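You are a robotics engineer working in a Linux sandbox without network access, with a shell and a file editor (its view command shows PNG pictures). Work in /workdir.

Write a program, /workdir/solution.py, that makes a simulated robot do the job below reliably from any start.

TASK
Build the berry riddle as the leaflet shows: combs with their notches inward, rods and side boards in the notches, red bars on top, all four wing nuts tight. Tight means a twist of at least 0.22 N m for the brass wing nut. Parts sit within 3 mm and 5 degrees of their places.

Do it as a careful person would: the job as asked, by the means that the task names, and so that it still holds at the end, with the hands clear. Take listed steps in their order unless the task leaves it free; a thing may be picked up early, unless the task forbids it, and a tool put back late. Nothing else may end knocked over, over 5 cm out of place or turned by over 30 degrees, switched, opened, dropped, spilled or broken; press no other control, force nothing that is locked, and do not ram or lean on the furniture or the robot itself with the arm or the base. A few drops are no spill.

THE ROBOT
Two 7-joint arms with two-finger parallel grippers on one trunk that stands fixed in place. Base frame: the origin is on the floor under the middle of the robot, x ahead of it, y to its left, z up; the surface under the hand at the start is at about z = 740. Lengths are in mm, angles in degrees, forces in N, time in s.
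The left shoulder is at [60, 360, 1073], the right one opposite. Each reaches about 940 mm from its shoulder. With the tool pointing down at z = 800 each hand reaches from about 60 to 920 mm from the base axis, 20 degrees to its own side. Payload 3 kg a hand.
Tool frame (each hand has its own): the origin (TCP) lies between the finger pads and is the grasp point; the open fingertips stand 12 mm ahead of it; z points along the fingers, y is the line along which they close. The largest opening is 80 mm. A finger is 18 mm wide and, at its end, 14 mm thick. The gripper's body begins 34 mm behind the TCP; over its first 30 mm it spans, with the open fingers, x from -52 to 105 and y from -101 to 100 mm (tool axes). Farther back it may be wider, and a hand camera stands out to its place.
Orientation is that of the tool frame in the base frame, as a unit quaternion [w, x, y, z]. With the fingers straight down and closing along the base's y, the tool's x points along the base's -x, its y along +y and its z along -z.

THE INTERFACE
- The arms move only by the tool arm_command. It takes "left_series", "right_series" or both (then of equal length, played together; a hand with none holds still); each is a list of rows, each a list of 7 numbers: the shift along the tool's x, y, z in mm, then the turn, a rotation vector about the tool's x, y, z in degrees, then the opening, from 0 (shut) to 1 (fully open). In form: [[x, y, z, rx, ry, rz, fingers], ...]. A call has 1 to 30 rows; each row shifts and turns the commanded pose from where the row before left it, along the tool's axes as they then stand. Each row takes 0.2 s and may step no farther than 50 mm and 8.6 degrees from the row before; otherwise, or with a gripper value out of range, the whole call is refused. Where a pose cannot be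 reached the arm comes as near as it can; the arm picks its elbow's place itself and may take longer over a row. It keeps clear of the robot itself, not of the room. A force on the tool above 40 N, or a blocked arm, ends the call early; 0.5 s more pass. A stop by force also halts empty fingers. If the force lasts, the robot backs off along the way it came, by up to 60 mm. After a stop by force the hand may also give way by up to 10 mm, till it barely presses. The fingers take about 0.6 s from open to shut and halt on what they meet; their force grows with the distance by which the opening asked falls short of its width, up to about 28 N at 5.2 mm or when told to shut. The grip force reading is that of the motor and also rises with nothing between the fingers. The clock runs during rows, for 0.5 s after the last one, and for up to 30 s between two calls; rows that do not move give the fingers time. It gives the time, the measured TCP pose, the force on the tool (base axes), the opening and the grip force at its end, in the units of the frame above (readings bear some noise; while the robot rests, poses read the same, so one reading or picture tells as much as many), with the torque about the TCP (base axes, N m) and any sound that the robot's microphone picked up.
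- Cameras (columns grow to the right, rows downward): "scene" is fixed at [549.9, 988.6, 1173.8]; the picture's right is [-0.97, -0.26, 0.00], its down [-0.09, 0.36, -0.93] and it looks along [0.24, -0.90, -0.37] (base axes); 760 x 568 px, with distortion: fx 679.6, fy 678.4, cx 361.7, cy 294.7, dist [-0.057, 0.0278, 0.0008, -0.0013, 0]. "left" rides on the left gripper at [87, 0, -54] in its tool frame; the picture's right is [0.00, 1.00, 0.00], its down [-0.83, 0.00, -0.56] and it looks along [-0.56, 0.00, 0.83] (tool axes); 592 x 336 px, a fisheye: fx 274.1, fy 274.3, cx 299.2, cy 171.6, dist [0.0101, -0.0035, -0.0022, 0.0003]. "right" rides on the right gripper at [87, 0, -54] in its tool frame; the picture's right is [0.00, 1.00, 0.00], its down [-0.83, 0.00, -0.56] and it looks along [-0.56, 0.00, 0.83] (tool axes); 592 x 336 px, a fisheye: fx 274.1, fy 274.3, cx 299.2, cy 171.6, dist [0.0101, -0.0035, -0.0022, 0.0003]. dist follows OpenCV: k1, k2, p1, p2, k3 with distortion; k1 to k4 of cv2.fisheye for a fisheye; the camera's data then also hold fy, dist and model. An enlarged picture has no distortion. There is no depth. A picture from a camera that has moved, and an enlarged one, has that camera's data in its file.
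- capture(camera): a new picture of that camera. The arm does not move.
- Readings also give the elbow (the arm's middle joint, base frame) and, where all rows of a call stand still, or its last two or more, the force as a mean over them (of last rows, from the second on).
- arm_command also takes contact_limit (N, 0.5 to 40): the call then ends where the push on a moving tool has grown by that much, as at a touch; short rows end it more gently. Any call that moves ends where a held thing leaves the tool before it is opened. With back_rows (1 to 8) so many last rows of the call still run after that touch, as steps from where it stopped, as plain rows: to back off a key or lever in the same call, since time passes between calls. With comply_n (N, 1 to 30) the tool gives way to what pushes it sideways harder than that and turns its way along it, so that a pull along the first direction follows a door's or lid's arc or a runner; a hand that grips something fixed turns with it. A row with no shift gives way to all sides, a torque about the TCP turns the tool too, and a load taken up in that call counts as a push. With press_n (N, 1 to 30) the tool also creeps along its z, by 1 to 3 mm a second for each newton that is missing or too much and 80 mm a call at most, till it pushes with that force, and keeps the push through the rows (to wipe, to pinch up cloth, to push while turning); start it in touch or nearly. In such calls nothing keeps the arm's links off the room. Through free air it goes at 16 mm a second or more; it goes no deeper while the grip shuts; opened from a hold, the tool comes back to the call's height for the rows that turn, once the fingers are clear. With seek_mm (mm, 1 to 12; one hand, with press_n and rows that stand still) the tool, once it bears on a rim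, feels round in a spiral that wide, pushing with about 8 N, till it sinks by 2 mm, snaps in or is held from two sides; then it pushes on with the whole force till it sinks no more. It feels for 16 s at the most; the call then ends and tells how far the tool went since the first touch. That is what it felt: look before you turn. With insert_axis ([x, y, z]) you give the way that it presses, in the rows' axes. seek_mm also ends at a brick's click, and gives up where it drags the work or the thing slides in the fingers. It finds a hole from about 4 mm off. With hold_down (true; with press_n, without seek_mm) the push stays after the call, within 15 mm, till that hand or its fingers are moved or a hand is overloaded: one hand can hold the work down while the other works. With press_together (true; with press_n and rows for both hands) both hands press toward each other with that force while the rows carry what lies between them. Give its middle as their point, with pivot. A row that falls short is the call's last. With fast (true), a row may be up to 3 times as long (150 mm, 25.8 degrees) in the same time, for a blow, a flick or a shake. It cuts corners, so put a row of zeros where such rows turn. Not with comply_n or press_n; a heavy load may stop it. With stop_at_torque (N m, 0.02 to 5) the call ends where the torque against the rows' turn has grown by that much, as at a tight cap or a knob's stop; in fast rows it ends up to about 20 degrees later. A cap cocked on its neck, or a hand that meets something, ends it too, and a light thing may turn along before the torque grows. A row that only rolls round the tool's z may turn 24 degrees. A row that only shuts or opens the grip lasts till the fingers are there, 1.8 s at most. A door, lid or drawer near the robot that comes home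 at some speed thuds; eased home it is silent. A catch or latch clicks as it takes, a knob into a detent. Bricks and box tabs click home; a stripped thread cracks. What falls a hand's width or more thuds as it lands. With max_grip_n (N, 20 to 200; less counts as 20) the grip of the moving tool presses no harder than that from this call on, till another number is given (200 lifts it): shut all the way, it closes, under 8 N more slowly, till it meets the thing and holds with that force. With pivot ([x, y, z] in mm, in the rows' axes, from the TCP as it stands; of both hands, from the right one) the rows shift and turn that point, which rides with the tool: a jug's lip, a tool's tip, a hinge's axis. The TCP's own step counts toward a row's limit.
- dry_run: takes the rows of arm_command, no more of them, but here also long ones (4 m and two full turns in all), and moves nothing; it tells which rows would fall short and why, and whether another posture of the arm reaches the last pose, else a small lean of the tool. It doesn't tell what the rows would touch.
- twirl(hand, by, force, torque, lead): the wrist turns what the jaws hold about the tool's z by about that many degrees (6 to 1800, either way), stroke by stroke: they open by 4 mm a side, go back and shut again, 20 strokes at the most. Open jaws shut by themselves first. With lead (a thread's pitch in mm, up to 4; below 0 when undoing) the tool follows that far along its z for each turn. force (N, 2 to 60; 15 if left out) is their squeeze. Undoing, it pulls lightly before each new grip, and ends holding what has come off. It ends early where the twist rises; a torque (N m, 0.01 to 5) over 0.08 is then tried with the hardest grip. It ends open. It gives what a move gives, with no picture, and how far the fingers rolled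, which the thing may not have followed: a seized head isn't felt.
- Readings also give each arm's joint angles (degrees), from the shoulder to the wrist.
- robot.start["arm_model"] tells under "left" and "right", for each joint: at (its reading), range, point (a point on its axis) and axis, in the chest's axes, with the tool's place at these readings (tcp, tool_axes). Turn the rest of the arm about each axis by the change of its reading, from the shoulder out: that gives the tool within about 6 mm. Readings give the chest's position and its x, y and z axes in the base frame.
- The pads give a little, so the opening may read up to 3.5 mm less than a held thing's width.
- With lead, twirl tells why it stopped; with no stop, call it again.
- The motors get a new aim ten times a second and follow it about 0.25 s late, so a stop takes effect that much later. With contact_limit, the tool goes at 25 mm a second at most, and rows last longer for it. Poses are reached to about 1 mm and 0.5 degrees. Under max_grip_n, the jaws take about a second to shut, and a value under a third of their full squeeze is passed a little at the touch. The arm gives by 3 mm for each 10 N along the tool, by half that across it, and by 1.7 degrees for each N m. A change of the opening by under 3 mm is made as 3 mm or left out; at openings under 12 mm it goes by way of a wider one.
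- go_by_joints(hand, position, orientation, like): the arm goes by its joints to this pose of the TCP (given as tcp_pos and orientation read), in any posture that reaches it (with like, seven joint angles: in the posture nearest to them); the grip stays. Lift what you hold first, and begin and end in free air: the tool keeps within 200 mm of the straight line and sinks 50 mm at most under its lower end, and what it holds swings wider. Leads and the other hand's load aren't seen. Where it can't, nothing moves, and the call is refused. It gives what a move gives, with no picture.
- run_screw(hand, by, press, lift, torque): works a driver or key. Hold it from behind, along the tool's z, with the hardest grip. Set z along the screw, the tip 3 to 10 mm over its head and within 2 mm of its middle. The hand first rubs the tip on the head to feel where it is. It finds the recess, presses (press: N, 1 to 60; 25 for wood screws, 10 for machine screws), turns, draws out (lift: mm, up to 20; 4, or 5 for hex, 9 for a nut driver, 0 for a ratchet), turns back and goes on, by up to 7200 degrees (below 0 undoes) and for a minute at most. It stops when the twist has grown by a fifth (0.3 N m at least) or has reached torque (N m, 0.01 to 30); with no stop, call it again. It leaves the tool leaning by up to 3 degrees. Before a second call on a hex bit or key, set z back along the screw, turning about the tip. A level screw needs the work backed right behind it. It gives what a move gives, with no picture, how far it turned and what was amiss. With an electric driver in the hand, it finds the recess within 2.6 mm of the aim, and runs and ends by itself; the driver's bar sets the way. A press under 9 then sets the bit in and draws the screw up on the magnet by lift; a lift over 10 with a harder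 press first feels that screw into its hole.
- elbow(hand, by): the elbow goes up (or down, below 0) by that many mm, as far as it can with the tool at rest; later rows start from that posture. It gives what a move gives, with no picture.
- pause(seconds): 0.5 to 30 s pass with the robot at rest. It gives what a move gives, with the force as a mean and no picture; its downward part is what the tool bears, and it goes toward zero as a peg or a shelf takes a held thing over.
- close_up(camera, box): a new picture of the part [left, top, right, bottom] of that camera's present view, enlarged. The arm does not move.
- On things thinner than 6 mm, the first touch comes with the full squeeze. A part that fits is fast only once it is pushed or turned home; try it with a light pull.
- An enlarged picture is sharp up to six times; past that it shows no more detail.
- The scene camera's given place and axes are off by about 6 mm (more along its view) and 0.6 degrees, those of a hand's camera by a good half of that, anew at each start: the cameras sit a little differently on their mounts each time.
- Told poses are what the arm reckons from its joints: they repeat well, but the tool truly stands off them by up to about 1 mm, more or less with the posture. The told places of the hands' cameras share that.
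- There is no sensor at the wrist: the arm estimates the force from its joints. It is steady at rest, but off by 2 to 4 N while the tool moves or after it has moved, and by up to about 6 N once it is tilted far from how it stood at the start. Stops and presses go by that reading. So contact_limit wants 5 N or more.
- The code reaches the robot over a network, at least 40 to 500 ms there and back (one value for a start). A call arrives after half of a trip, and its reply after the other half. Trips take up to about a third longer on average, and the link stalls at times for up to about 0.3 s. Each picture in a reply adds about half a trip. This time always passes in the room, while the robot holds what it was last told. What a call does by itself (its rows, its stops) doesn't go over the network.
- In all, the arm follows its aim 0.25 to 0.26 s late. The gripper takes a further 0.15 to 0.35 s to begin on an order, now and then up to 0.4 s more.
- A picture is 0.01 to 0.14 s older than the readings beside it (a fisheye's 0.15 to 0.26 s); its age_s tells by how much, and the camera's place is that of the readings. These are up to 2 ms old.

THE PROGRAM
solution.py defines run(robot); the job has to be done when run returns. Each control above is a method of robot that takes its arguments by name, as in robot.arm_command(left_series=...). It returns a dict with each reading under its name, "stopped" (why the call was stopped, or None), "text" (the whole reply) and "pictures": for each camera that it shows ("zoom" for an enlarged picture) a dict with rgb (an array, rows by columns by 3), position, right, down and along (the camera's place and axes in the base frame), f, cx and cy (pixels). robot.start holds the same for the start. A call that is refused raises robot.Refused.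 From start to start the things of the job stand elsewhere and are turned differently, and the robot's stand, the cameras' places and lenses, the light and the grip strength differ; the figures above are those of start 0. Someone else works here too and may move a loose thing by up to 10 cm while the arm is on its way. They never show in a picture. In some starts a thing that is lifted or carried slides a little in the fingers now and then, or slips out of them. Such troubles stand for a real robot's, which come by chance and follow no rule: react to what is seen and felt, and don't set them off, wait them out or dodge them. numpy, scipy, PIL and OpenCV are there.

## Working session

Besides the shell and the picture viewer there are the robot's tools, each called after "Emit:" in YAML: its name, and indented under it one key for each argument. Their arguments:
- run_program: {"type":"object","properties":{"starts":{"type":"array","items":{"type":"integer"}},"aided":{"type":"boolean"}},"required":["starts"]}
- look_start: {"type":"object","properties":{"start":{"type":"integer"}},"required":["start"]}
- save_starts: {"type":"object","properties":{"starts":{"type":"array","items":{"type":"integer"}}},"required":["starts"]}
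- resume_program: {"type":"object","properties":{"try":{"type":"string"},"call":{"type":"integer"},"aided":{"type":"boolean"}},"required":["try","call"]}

Start 0 reads:
time: 0.0
left_tcp_pos: [488.2, 231.9, 1091.5]
left_orientation: [0.001, 0.001, 1.0, 0.0]
left_wrist_force: [0.0, 0.0, 0.0]
left_wrist_torque: [0.0, 0.0, 0.0]
left_finger_gap: 79.9
left_gripper_force: 0.1
left_joint angles: [8.7, -18.5, 7.4, 135.3, 2.6, 63.0, 14.5]
left_elbow: [36.1, 353.1, 1399.2]
right_tcp_pos: [551.1, -278.9, 1019.0]
right_orientation: [0.0, 0.0, 1.0, 0.0]
right_wrist_force: [0.0, 0.0, 0.0]
right_wrist_torque: [0.0, 0.0, 0.0]
right_finger_gap: 79.9
right_gripper_force: 0.1
right_joint angles: [4.9, -4.9, 4.5, 132.5, 0.5, 52.4, 9.0]
right_elbow: [114.0, -349.1, 1394.9]
chest position: [0.1, -0.0, 1073.2]
chest axes: [[1.0, 0.0, 0.0], [0.0, 1.0, 0.0], [0.0, 0.0, 1.0]]
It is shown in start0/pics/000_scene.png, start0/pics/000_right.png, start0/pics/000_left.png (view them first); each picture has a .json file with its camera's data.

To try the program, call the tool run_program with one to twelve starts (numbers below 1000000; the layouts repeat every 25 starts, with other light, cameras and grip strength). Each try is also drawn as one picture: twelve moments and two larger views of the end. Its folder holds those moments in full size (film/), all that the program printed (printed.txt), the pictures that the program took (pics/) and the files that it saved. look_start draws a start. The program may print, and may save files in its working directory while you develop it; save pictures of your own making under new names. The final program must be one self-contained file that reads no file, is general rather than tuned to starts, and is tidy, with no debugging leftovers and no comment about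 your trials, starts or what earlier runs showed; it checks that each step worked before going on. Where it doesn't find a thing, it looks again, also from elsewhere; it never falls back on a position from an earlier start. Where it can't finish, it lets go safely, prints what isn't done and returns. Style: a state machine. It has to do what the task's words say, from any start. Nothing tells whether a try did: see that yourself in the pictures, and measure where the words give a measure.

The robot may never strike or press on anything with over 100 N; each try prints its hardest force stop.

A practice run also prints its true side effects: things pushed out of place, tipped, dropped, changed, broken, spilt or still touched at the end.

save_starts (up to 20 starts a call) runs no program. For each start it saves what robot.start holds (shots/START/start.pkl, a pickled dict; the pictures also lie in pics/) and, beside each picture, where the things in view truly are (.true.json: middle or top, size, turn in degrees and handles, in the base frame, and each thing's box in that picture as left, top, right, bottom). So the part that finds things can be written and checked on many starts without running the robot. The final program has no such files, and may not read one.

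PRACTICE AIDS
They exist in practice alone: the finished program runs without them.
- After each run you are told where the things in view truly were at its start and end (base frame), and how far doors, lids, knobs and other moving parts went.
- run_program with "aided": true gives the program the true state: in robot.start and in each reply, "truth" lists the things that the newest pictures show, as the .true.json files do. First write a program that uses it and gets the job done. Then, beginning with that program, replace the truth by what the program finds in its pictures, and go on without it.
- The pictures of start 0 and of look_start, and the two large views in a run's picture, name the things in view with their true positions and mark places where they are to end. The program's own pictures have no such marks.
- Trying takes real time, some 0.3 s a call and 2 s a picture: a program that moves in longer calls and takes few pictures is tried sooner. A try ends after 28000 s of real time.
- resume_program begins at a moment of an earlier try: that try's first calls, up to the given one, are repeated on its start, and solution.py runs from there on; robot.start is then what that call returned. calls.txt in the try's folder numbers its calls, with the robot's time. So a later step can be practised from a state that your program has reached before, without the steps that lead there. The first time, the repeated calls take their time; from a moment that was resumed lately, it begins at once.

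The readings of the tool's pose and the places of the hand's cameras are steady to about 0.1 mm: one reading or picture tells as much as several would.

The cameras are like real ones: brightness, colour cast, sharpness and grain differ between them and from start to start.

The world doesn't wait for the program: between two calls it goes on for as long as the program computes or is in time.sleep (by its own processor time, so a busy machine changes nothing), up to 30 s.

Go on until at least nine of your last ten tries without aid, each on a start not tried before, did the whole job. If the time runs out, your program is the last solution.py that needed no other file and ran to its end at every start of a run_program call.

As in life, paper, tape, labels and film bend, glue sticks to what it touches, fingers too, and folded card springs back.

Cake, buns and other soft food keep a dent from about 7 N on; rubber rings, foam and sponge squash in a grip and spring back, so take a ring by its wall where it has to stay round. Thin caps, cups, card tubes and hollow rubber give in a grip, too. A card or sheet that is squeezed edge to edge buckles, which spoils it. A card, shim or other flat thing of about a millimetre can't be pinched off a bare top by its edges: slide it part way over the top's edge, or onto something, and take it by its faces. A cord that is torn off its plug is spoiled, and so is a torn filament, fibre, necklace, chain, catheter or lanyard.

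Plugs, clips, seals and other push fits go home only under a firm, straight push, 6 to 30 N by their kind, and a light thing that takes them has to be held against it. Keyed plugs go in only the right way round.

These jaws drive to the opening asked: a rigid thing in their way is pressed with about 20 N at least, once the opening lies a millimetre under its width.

```bash
cd /workdir; ls -laR . | head -60; nproc; free -g
```

```text
.:
total 16
drwxr-xr-x  4 agent agent 4096 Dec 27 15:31 .
drwxr-xr-x 22 root  root  4096 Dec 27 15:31 ..
drwxr-xr-x  2 agent agent 4096 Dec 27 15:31 pics
drwxr-xr-x  3 agent agent 4096 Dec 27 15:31 start0

./pics:
total 8
drwxr-xr-x 2 agent agent 4096 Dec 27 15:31 .
drwxr-xr-x 4 agent agent 4096 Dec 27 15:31 ..

./start0:
total 12
drwxr-xr-x 3 agent agent 4096 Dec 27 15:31 .
drwxr-xr-x 4 agent agent 4096 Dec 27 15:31 ..
drwxr-xr-x 2 agent agent 4096 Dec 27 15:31 pics

./start0/pics:
total 1268
drwxr-xr-x 2 agent agent   4096 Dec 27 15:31 .
drwxr-xr-x 3 agent agent   4096 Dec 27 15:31 ..
-rw-r--r-- 1 agent agent    268 Jan  1  1970 000_left.json
-rw-r--r-- 1 agent agent 320768 Jan  1  1970 000_left.png
-rw-r--r-- 1 agent agent    271 Jan  1  1970 000_right.json
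-rw-r--r-- 1 agent agent 302761 Jan  1  1970 000_right.png
-rw-r--r-- 1 agent agent    275 Jan  1  1970 000_scene.json
-rw-r--r-- 1 agent agent 648407 Jan  1  1970 000_scene.png
2
               total        used        free      shared  buff/cache   available
Mem:               3           0           3           0           0           3
Swap:              0           0           0
```

View /workdir/start0/pics/000_scene.png

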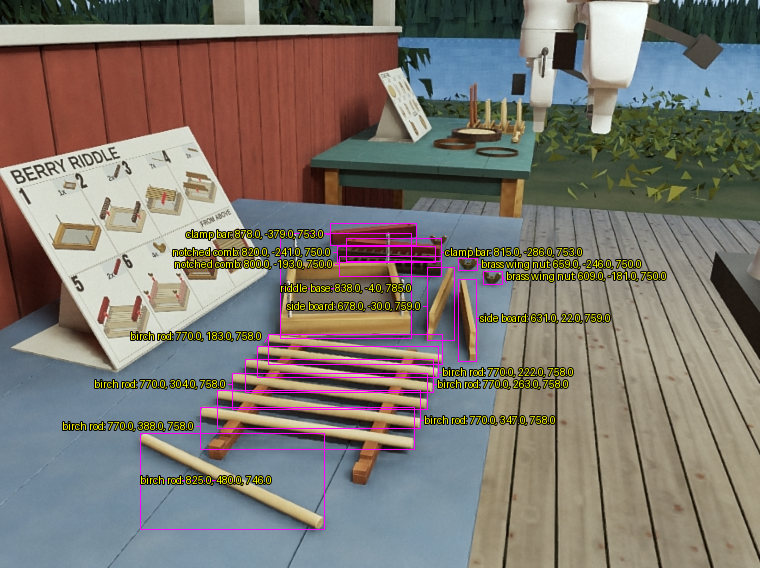

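View /workdir/start0/pics/000_right.png

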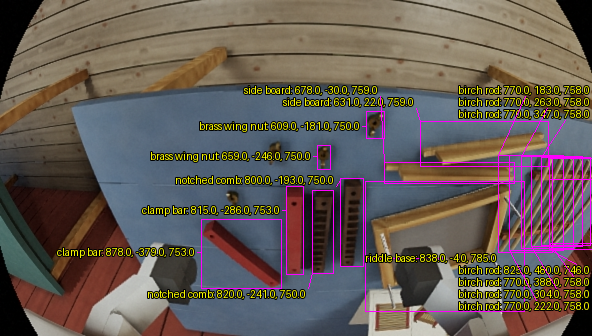

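View /workdir/start0/pics/000_left.png

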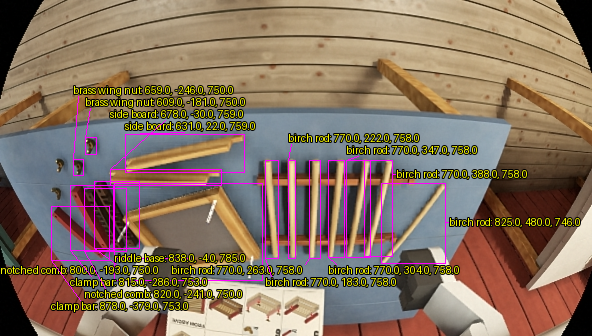

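Emit:
save_starts:
  starts: [0,1,2,3,4,5,6,7,8,9,10,11,12,13,14,15,16,17,18,19]

```text
shots/0: start.pkl, pics/000_scene.true.json, pics/000_right.true.json, pics/000_left.true.json
shots/1: start.pkl, pics/000_scene.true.json, pics/000_right.true.json, pics/000_left.true.json
shots/2: start.pkl, pics/000_scene.true.json, pics/000_right.true.json, pics/000_left.true.json
shots/3: start.pkl, pics/000_scene.true.json, pics/000_right.true.json, pics/000_left.true.json
shots/4: start.pkl, pics/000_scene.true.json, pics/000_right.true.json, pics/000_left.true.json
shots/5: start.pkl, pics/000_scene.true.json, pics/000_right.true.json, pics/000_left.true.json
shots/6: start.pkl, pics/000_scene.true.json, pics/000_right.true.json, pics/000_left.true.json
shots/7: start.pkl, pics/000_scene.true.json, pics/000_right.true.json, pics/000_left.true.json
shots/8: start.pkl, pics/000_scene.true.json, pics/000_right.true.json, pics/000_left.true.json
shots/9: start.pkl, pics/000_scene.true.json, pics/000_right.true.json, pics/000_left.true.json
shots/10: start.pkl, pics/000_scene.true.json, pics/000_right.true.json, pics/000_left.true.json
shots/11: start.pkl, pics/000_scene.true.json, pics/000_right.true.json, pics/000_left.true.json
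shots/12: start.pkl, pics/000_scene.true.json, pics/000_right.true.json, pics/000_left.true.json
shots/13: start.pkl, pics/000_scene.true.json, pics/000_right.true.json, pics/000_left.true.json
shots/14: start.pkl, pics/000_scene.true.json, pics/000_right.true.json, pics/000_left.true.json
shots/15: start.pkl, pics/000_scene.true.json, pics/000_right.true.json, pics/000_left.true.json
shots/16: start.pkl, pics/000_scene.true.json, pics/000_right.true.json, pics/000_left.true.json
shots/17: start.pkl, pics/000_scene.true.json, pics/000_right.true.json, pics/000_left.true.json
shots/18: start.pkl, pics/000_scene.true.json, pics/000_right.true.json, pics/000_left.true.json
shots/19: start.pkl, pics/000_scene.true.json, pics/000_right.true.json, pics/000_left.true.json
```

```bash
cd /workdir; cat start0/pics/*.json; python3 -c "import cv2, scipy, numpy, sys; print(cv2.__version__, scipy.__version__, numpy.__version__, sys.version)"; pip list 2>/dev/null
```

```text
{"position": [401.4, 232.1, 1145.6], "right": [0.0009, 1.0, -0.0013], "down": [0.8268, -0.0, 0.5626], "along": [0.5626, -0.0015, -0.8268], "f": 274.1, "cx": 299.2, "cy": 171.6, "fy": 274.3, "dist": [0.0101, -0.0035, -0.0022, 0.0003], "model": "fisheye", "age_s": 0.17}{"position": [464.0, -279.3, 1072.8], "right": [-0.0004, 1.0, -0.0004], "down": [0.8274, 0.0006, 0.5616], "along": [0.5616, -0.0001, -0.8274], "f": 274.1, "cx": 299.2, "cy": 171.6, "fy": 274.3, "dist": [0.0101, -0.0035, -0.0022, 0.0003], "model": "fisheye", "age_s": 0.2}{"position": [549.9, 988.6, 1173.8], "right": [-0.9669, -0.2551, 0.0], "down": [-0.0946, 0.3586, -0.9287], "along": [0.2369, -0.8979, -0.3709], "f": 679.6, "cx": 361.7, "cy": 294.7, "fy": 678.4, "dist": [-0.057, 0.0278, 0.0008, -0.0013, 0], "model": "radial", "age_s": 0.055}4.12.0 1.16.1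 2.3.5 3.13.15 (main, Aug  5 2026, 12:25:43) [GCC 15.3.0]
```

Emit:
save_starts:
  starts: [20,21,22,23,24,25,26,27,28,29]

```text
shots/20: start.pkl, pics/000_scene.true.json, pics/000_right.true.json, pics/000_left.true.json
shots/21: start.pkl, pics/000_scene.true.json, pics/000_right.true.json, pics/000_left.true.json
shots/22: start.pkl, pics/000_scene.true.json, pics/000_right.true.json, pics/000_left.true.json
shots/23: start.pkl, pics/000_scene.true.json, pics/000_right.true.json, pics/000_left.true.json
shots/24: start.pkl, pics/000_scene.true.json, pics/000_right.true.json, pics/000_left.true.json
shots/25: start.pkl, pics/000_scene.true.json, pics/000_right.true.json, pics/000_left.true.json
shots/26: start.pkl, pics/000_scene.true.json, pics/000_right.true.json, pics/000_left.true.json
shots/27: start.pkl, pics/000_scene.true.json, pics/000_right.true.json, pics/000_left.true.json
shots/28: start.pkl, pics/000_scene.true.json, pics/000_right.true.json, pics/000_left.true.json
shots/29: start.pkl, pics/000_scene.true.json, pics/000_right.true.json, pics/000_left.true.json
```

```bash
cd /workdir; ls -R shots/0; cat shots/0/pics/000_scene.true.json; echo; cat shots/0/pics/000_right.true.json; python3 -c "
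import pickle
d=pickle.load(open('shots/0/start.pkl','rb'))
for k,v in d.items():
    if k=='pictures':
        for c,p in v.items(): print(c,{a:(b if a!='rgb' else b.shape) for a,b in p.items()})
    else: print(k,':',v)
"
```

```text
shots/0:
pics
start.pkl

shots/0/pics:
000_left.json
000_left.png
000_left.true.json
000_right.json
000_right.png
000_right.true.json
000_scene.json
000_scene.png
000_scene.true.json
{"time_s": 0.0, "things": [{"name": "riddle base", "centre": [838.0, -4.0, 785.0], "size": [260.0, 192.0, 90.0], "yaw": -72.0, "tilt": 0, "foot_top_z": [740.0, 830.0], "box": [280, 233, 411, 338]}, {"name": "birch rod", "centre": [825.0, 480.0, 746.0], "size": [247.0, 12.0, 12.0], "yaw": -19.0, "tilt": 11, "foot_top_z": [739.0, 753.0], "box": [140, 433, 324, 529]}, {"name": "birch rod", "centre": [770.0, 388.0, 758.0], "size": [247.0, 12.0, 12.0], "yaw": 0.0, "tilt": 11, "foot_top_z": [751.0, 765.0], "box": [200, 407, 414, 449]}, {"name": "birch rod", "centre": [770.0, 347.0, 758.0], "size": [247.0, 12.0, 12.0], "yaw": 0.0, "tilt": 11, "foot_top_z": [751.0, 765.0], "box": [217, 390, 420, 428]}, {"name": "birch rod", "centre": [770.0, 304.0, 758.0], "size": [247.0, 12.0, 12.0], "yaw": 0.0, "tilt": 11, "foot_top_z": [751.0, 765.0], "box": [232, 373, 427, 409]}, {"name": "birch rod", "centre": [770.0, 263.0, 758.0], "size": [247.0, 12.0, 12.0], "yaw": 0.0, "tilt": 11, "foot_top_z": [751.0, 765.0], "box": [245, 359, 433, 392]}, {"name": "birch rod", "centre": [770.0, 222.0, 758.0], "size": [247.0, 12.0, 12.0], "yaw": 0.0, "tilt": 11, "foot_top_z": [751.0, 765.0], "box": [257, 346, 438, 377]}, {"name": "birch rod", "centre": [770.0, 183.0, 758.0], "size": [247.0, 12.0, 12.0], "yaw": 0.0, "tilt": 11, "foot_top_z": [751.0, 765.0], "box": [268, 334, 442, 364]}, {"name":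 "notched comb", "centre": [800.0, -193.0, 750.0], "size": [24.0, 192.0, 20.0], "yaw": -86.0, "tilt": 0, "foot_top_z": [740.0, 760.0], "box": [339, 256, 441, 276]}, {"name": "side board", "centre": [631.0, 22.0, 759.0], "size": [247.0, 8.0, 38.0], "yaw": -79.0, "tilt": 0, "foot_top_z": [740.0, 778.0], "box": [458, 279, 476, 361]}, {"name": "clamp bar", "centre": [815.0, -286.0, 753.0], "size": [24.0, 192.0, 26.0], "yaw": -90.0, "tilt": 0, "foot_top_z": [740.0, 766.0], "box": [346, 238, 441, 261]}, {"name": "notched comb", "centre": [820.0, -241.0, 750.0], "size": [24.0, 192.0, 20.0], "yaw": 90.0, "tilt": 0, "foot_top_z": [740.0, 760.0], "box": [337, 246, 435, 262]}, {"name": "side board", "centre": [678.0, -30.0, 759.0], "size": [247.0, 8.0, 38.0], "yaw": -90.0, "tilt": 0, "foot_top_z": [740.0, 778.0], "box": [427, 267, 454, 340]}, {"name": "clamp bar", "centre": [878.0, -379.0, 753.0], "size": [24.0, 192.0, 26.0], "yaw": -55.0, "tilt": 0, "foot_top_z": [740.0, 766.0], "box": [330, 223, 416, 245]}, {"name": "brass wing nut", "centre": [609.0, -181.0, 750.0], "size": [36.0, 16.0, 20.0], "yaw": -18.0, "tilt": 0, "foot_top_z": [740.0, 760.0], "box": [483, 271, 502, 284]}, {"name": "brass wing nut", "centre": [659.0, -246.0, 750.0], "size": [36.0, 16.0, 20.0], "yaw": -3.0, "tilt": 0, "foot_top_z": [740.0, 760.0], "box": [458, 258, 477, 270]}]}
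{"time_s": 0.0, "things": [{"name": "riddle base", "centre": [838.0, -4.0, 785.0], "size": [260.0, 192.0, 90.0], "yaw": -72.0, "tilt": 0, "foot_top_z": [740.0, 830.0], "box": [365, 181, 524, 311]}, {"name": "birch rod", "centre": [825.0, 480.0, 746.0], "size": [247.0, 12.0, 12.0], "yaw": -19.0, "tilt": 11, "foot_top_z": [739.0, 753.0], "box": [549, 179, 604, 249]}, {"name": "birch rod", "centre": [770.0, 388.0, 758.0], "size": [247.0, 12.0, 12.0], "yaw": 0.0, "tilt": 11, "foot_top_z": [751.0, 765.0], "box": [549, 158, 598, 243]}, {"name": "birch rod", "centre": [770.0, 347.0, 758.0], "size": [247.0, 12.0, 12.0], "yaw": 0.0, "tilt": 11, "foot_top_z": [751.0, 765.0], "box": [541, 157, 590, 245]}, {"name": "birch rod", "centre": [770.0, 304.0, 758.0], "size": [247.0, 12.0, 12.0], "yaw": 0.0, "tilt": 11, "foot_top_z": [751.0, 765.0], "box": [531, 156, 582, 246]}, {"name": "birch rod", "centre": [770.0, 263.0, 758.0], "size": [247.0, 12.0, 12.0], "yaw": 0.0, "tilt": 11, "foot_top_z": [751.0, 765.0], "box": [521, 156, 573, 248]}, {"name": "birch rod", "centre": [770.0, 222.0, 758.0], "size": [247.0, 12.0, 12.0], "yaw": 0.0, "tilt": 11, "foot_top_z": [751.0, 765.0], "box": [509, 155, 563, 250]}, {"name": "birch rod", "centre": [770.0, 183.0, 758.0], "size": [247.0, 12.0, 12.0], "yaw": 0.0, "tilt": 11, "foot_top_z": [751.0, 765.0], "box": [498, 155, 552, 252]}, {"name": "notched comb", "centre": [800.0, -193.0, 750.0], "size": [24.0, 192.0, 20.0], "yaw": -86.0, "tilt": 0, "foot_top_z": [740.0, 760.0], "box": [340, 178, 363, 266]}, {"name": "side board", "centre": [631.0, 22.0, 759.0], "size": [247.0, 8.0, 38.0], "yaw": -79.0, "tilt": 0, "foot_top_z": [740.0, 778.0], "box": [420, 121, 548, 166]}, {"name": "clamp bar", "centre": [815.0, -286.0, 753.0], "size": [24.0, 192.0, 26.0],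 "yaw": -90.0, "tilt": 0, "foot_top_z": [740.0, 766.0], "box": [286, 186, 303, 274]}, {"name": "notched comb", "centre": [820.0, -241.0, 750.0], "size": [24.0, 192.0, 20.0], "yaw": 90.0, "tilt": 0, "foot_top_z": [740.0, 760.0], "box": [312, 190, 333, 273]}, {"name": "side board", "centre": [678.0, -30.0, 759.0], "size": [247.0, 8.0, 38.0], "yaw": -90.0, "tilt": 0, "foot_top_z": [740.0, 778.0], "box": [384, 162, 514, 183]}, {"name": "clamp bar", "centre": [878.0, -379.0, 753.0], "size": [24.0, 192.0, 26.0], "yaw": -55.0, "tilt": 0, "foot_top_z": [740.0, 766.0], "box": [201, 219, 281, 288]}, {"name": "brass wing nut", "centre": [609.0, -181.0, 750.0], "size": [36.0, 16.0, 20.0], "yaw": -18.0, "tilt": 0, "foot_top_z": [740.0, 760.0], "box": [366, 111, 384, 138]}, {"name": "brass wing nut", "centre": [659.0, -246.0, 750.0], "size": [36.0, 16.0, 20.0], "yaw": -3.0, "tilt": 0, "foot_top_z": [740.0, 760.0], "box": [317, 145, 330, 169]}]}stopped : None
text : time: 0.0
left_tcp_pos: [488.2, 231.9, 1091.5]
left_orientation: [0.001, 0.001, 1.0, 0.0]
left_wrist_force: [0.0, 0.0, 0.0]
left_wrist_torque: [0.0, 0.0, 0.0]
left_finger_gap: 79.9
left_gripper_force: 0.1
left_joint angles: [8.7, -18.5, 7.4, 135.3, 2.6, 63.0, 14.5]
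left_elbow: [36.1, 353.1, 1399.2]
right_tcp_pos: [551.1, -278.9, 1019.0]
right_orientation: [0.0, 0.0, 1.0, 0.0]
right_wrist_force: [0.0, 0.0, 0.0]
right_wrist_torque: [0.0, 0.0, 0.0]
right_finger_gap: 79.9
right_gripper_force: 0.1
right_joint angles: [4.9, -4.9, 4.5, 132.5, 0.5, 52.4, 9.0]
right_elbow: [114.0, -349.1, 1394.9]
chest position: [0.1, -0.0, 1073.2]
chest axes: [[1.0, 0.0, 0.0], [0.0, 1.0, 0.0], [0.0, 0.0, 1.0]]
time : 0.0
left_tcp_pos : [488.2, 231.9, 1091.5]
left_orientation : [0.001, 0.001, 1.0, 0.0]
left_wrist_force : [0.0, 0.0, 0.0]
left_wrist_torque : [0.0, 0.0, 0.0]
left_finger_gap : 79.9
left_gripper_force : 0.1
left_joint angles : [8.7, -18.5, 7.4, 135.3, 2.6, 63.0, 14.5]
left_elbow : [36.1, 353.1, 1399.2]
right_tcp_pos : [551.1, -278.9, 1019.0]
right_orientation : [0.0, 0.0, 1.0, 0.0]
right_wrist_force : [0.0, 0.0, 0.0]
right_wrist_torque : [0.0, 0.0, 0.0]
right_finger_gap : 79.9
right_gripper_force : 0.1
right_joint angles : [4.9, -4.9, 4.5, 132.5, 0.5, 52.4, 9.0]
right_elbow : [114.0, -349.1, 1394.9]
chest position : [0.1, -0.0, 1073.2]
chest axes : [[1.0, 0.0, 0.0], [0.0, 1.0, 0.0], [0.0, 0.0, 1.0]]
scene {'position': array([ 549.9,  988.6, 1173.8]), 'right': array([-0.9669, -0.2551,  0.    ]), 'down': array([-0.0946,  0.3586, -0.9287]), 'along': array([ 0.2369, -0.8979, -0.3709]), 'f': 679.6, 'cx': 361.7, 'cy': 294.7, 'fy': 678.4, 'dist': array([-0.057 ,  0.0278,  0.0008, -0.0013,  0.    ]), 'model': 'radial', 'age_s': 0.055, 'rgb': (568, 760, 3)}
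right {'position': array([ 464. , -279.3, 1072.8]), 'right': array([-4.e-04,  1.e+00, -4.e-04]), 'down': array([8.274e-01, 6.000e-04, 5.616e-01]), 'along': array([ 5.616e-01, -1.000e-04, -8.274e-01]), 'f': 274.1, 'cx': 299.2, 'cy': 171.6, 'fy': 274.3, 'dist': array([ 0.0101, -0.0035, -0.0022,  0.0003]), 'model': 'fisheye', 'age_s': 0.2, 'rgb': (336, 592, 3)}
left {'position': array([ 401.4,  232.1, 1145.6]), 'right': array([ 9.0e-04,  1.0e+00, -1.3e-03]), 'down': array([ 0.8268, -0.    ,  0.5626]), 'along': array([ 0.5626, -0.0015, -0.8268]), 'f': 274.1, 'cx': 299.2, 'cy': 171.6, 'fy': 274.3, 'dist': array([ 0.0101, -0.0035, -0.0022,  0.0003]), 'model': 'fisheye', 'age_s': 0.17, 'rgb': (336, 592, 3)}
arm_model : {'left': {'at': [8.69, -18.47, 7.4, 135.25, 2.65, 63.02, 14.46], 'range': [[-164.0, 164.0], [-99.0, 99.0], [-164.0, 164.0], [6.0, 174.0], [-164.0, 164.0], [-33.0, 179.0], [-209.0, 119.0]], 'point': [[60.0, 360.0, 0.0], [60.0, 360.0, 0.0], [-39.0, 375.1, 299.7], [36.1, 352.9, 325.6], [402.8, 254.0, 225.4], [402.8, 254.0, 225.4], [488.1, 231.9, 118.5]], 'axis': [[0.0, 0.0, -1.0], [0.1511, 0.9885, 0.0], [0.3132, -0.0479, -0.9485], [0.2706, 0.9618, 0.0408], [-0.8633, 0.2237, 0.4525], [0.2506, 0.9681, -0.0004], [-0.0012, 0.0007, 1.0]], 'slides': [False, False, False, False, False, False, False], 'tcp': [488.2, 231.8, 18.5], 'tool_axes': [[-1.0, 0.001, -0.0012], [0.001, 1.0, -0.0007], [0.0012, -0.0007, -1.0]]}, 'right': {'at': [4.85, -4.93, 4.48, 132.49, 0.48, 52.43, 9.0], 'range': [[-164.0, 164.0], [-99.0, 99.0], [-164.0, 164.0], [6.0, 174.0], [-164.0, 164.0], [-33.0, 179.0], [-209.0, 119.0]], 'point': [[60.0, -360.0, 0.0], [60.0, -360.0, 0.0], [32.9, -362.3, 314.8], [114.0, -348.9, 321.9], [464.2, -292.6, 153.1], [464.2, -292.6, 153.1], [551.1, -278.8, 46.1]], 'axis':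 [[0.0, 0.0, 1.0], [-0.0846, 0.9964, 0.0], [-0.0857, -0.0073, 0.9963], [-0.1619, 0.9868, -0.0067], [0.7828, 0.1243, -0.6098], [-0.1569, 0.9876, 0.0], [-0.0001, 0.0, -1.0]], 'slides': [False, False, False, False, False, False, False], 'tcp': [551.1, -278.8, -53.9], 'tool_axes': [[-1.0, -0.0004, 0.0001], [-0.0004, 1.0, 0.0], [-0.0001, 0.0, -1.0]]}}
```

```bash
cd /workdir; mkdir -p dev; cat > dev/mont.py <<'E'
import pickle,sys,numpy as np,cv2
def load(s): return pickle.load(open(f'/workdir/shots/{s}/start.pkl','rb'))
cam=sys.argv[1]; out=sys.argv[2]; cols=int(sys.argv[3]); ss=list(map(int,sys.argv[4:]))
ims=[]
for s in ss:
    im=load(s)['pictures'][cam]['rgb'][:,:,::-1].copy()
    cv2.putText(im,str(s),(5,25),0,0.9,(0,255,255),2); ims.append(im)
while len(ims)%cols: ims.append(ims[0]*0)
cv2.imwrite(out,np.vstack([np.hstack(ims[i:i+cols]) for i in range(0,len(ims),cols)]))
E
python3 dev/mont.py scene /tmp/a.png 2 0 1 2 3; python3 dev/mont.py scene /tmp/b.png 2 4 5 6 7; python3 - <<'E'
import json,glob
for s in range(30):
    th={}
    for c in ['scene','left','right']:
        for t in json.load(open(f'/workdir/shots/{s}/pics/000_{c}.true.json'))['things']:
            th[(t['name'],tuple(t['centre']))]=t
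    print('==',s)
    for k in sorted(th):
        t=th[k]; print('  ',t['name'],t['centre'],t['size'],t['yaw'],t['tilt'], {a:b for a,b in t.items() if a not in('name','centre','size','yaw','tilt','foot_top_z','box')}) if s<3 else None
E
```

```text
== 0
   birch rod [770.0, 183.0, 758.0] [247.0, 12.0, 12.0] 0.0 11 {}
   birch rod [770.0, 222.0, 758.0] [247.0, 12.0, 12.0] 0.0 11 {}
   birch rod [770.0, 263.0, 758.0] [247.0, 12.0, 12.0] 0.0 11 {}
   birch rod [770.0, 304.0, 758.0] [247.0, 12.0, 12.0] 0.0 11 {}
   birch rod [770.0, 347.0, 758.0] [247.0, 12.0, 12.0] 0.0 11 {}
   birch rod [770.0, 388.0, 758.0] [247.0, 12.0, 12.0] 0.0 11 {}
   birch rod [825.0, 480.0, 746.0] [247.0, 12.0, 12.0] -19.0 11 {}
   brass wing nut [609.0, -181.0, 750.0] [36.0, 16.0, 20.0] -18.0 0 {}
   brass wing nut [659.0, -246.0, 750.0] [36.0, 16.0, 20.0] -3.0 0 {}
   clamp bar [815.0, -286.0, 753.0] [24.0, 192.0, 26.0] -90.0 0 {}
   clamp bar [878.0, -379.0, 753.0] [24.0, 192.0, 26.0] -55.0 0 {}
   notched comb [800.0, -193.0, 750.0] [24.0, 192.0, 20.0] -86.0 0 {}
   notched comb [820.0, -241.0, 750.0] [24.0, 192.0, 20.0] 90.0 0 {}
   riddle base [838.0, -4.0, 785.0] [260.0, 192.0, 90.0] -72.0 0 {}
   side board [631.0, 22.0, 759.0] [247.0, 8.0, 38.0] -79.0 0 {}
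   side board [678.0, -30.0, 759.0] [247.0, 8.0, 38.0] -90.0 0 {}
== 1
   birch rod [763.0, 466.0, 746.0] [247.0, 12.0, 12.0] -3.0 11 {}
   birch rod [770.0, 183.0, 758.0] [247.0, 12.0, 12.0] 0.0 11 {}
   birch rod [770.0, 222.0, 758.0] [247.0, 12.0, 12.0] 0.0 11 {}
   birch rod [770.0, 263.0, 758.0] [247.0, 12.0, 12.0] 0.0 11 {}
   birch rod [770.0, 304.0, 758.0] [247.0, 12.0, 12.0] 0.0 11 {}
   birch rod [770.0, 347.0, 758.0] [247.0, 12.0, 12.0] 0.0 11 {}
   birch rod [778.0, 388.0, 758.0] [247.0, 12.0, 12.0] 0.0 11 {}
   brass wing nut [654.0, -222.0, 750.0] [36.0, 16.0, 20.0] 1.0 0 {}
   brass wing nut [655.0, -266.0, 750.0] [36.0, 16.0, 20.0] 0.0 0 {}
   clamp bar [814.0, -298.0, 753.0] [24.0, 192.0, 26.0] -88.0 0 {}
   clamp bar [875.0, -398.0, 753.0] [24.0, 192.0, 26.0] -69.0 0 {}
   notched comb [806.0, -191.0, 750.0] [24.0, 192.0, 20.0] -90.0 0 {}
   notched comb [818.0, -247.0, 750.0] [24.0, 192.0, 20.0] 88.0 0 {}
   riddle base [831.0, 17.0, 785.0] [260.0, 192.0, 90.0] -97.0 0 {}
   side board [614.0, -93.0, 759.0] [247.0, 8.0, 38.0] -90.0 0 {}
   side board [666.0, -36.0, 759.0] [247.0, 8.0, 38.0] -79.0 0 {}
== 2
   birch rod [770.0, 183.0, 758.0] [247.0, 12.0, 12.0] 0.0 11 {}
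   birch rod [770.0, 222.0, 758.0] [247.0, 12.0, 12.0] 0.0 11 {}
   birch rod [770.0, 263.0, 758.0] [247.0, 12.0, 12.0] 0.0 11 {}
   birch rod [770.0, 304.0, 758.0] [247.0, 12.0, 12.0] 0.0 11 {}
   birch rod [770.0, 347.0, 758.0] [247.0, 12.0, 12.0] 0.0 11 {}
   birch rod [770.0, 388.0, 758.0] [247.0, 12.0, 12.0] 0.0 11 {}
   birch rod [770.0, 429.0, 758.0] [247.0, 12.0, 12.0] 0.0 11 {}
   brass wing nut [659.0, -282.0, 750.0] [36.0, 16.0, 20.0] -6.0 0 {}
   brass wing nut [667.0, -227.0, 750.0] [36.0, 16.0, 20.0] -4.0 0 {}
   clamp bar [812.0, -296.0, 753.0] [24.0, 192.0, 26.0] -89.0 0 {}
   clamp bar [855.0, -398.0, 753.0] [24.0, 192.0, 26.0] -68.0 0 {}
   notched comb [811.0, -201.0, 750.0] [24.0, 192.0, 20.0] -90.0 0 {}
   notched comb [813.0, -244.0, 750.0] [24.0, 192.0, 20.0] 92.0 0 {}
   riddle base [854.0, -14.0, 785.0] [260.0, 192.0, 90.0] -81.0 0 {}
   side board [635.0, -56.0, 759.0] [247.0, 8.0, 38.0] -98.0 0 {}
   side board [687.0, -2.0, 759.0] [247.0, 8.0, 38.0] -87.0 0 {}
== 3
== 4
== 5
== 6
== 7
== 8
== 9
== 10
== 11
== 12
== 13
== 14
== 15
== 16
== 17
== 18
== 19
== 20
== 21
== 22
== 23
== 24
== 25
== 26
== 27
== 28
== 29
```

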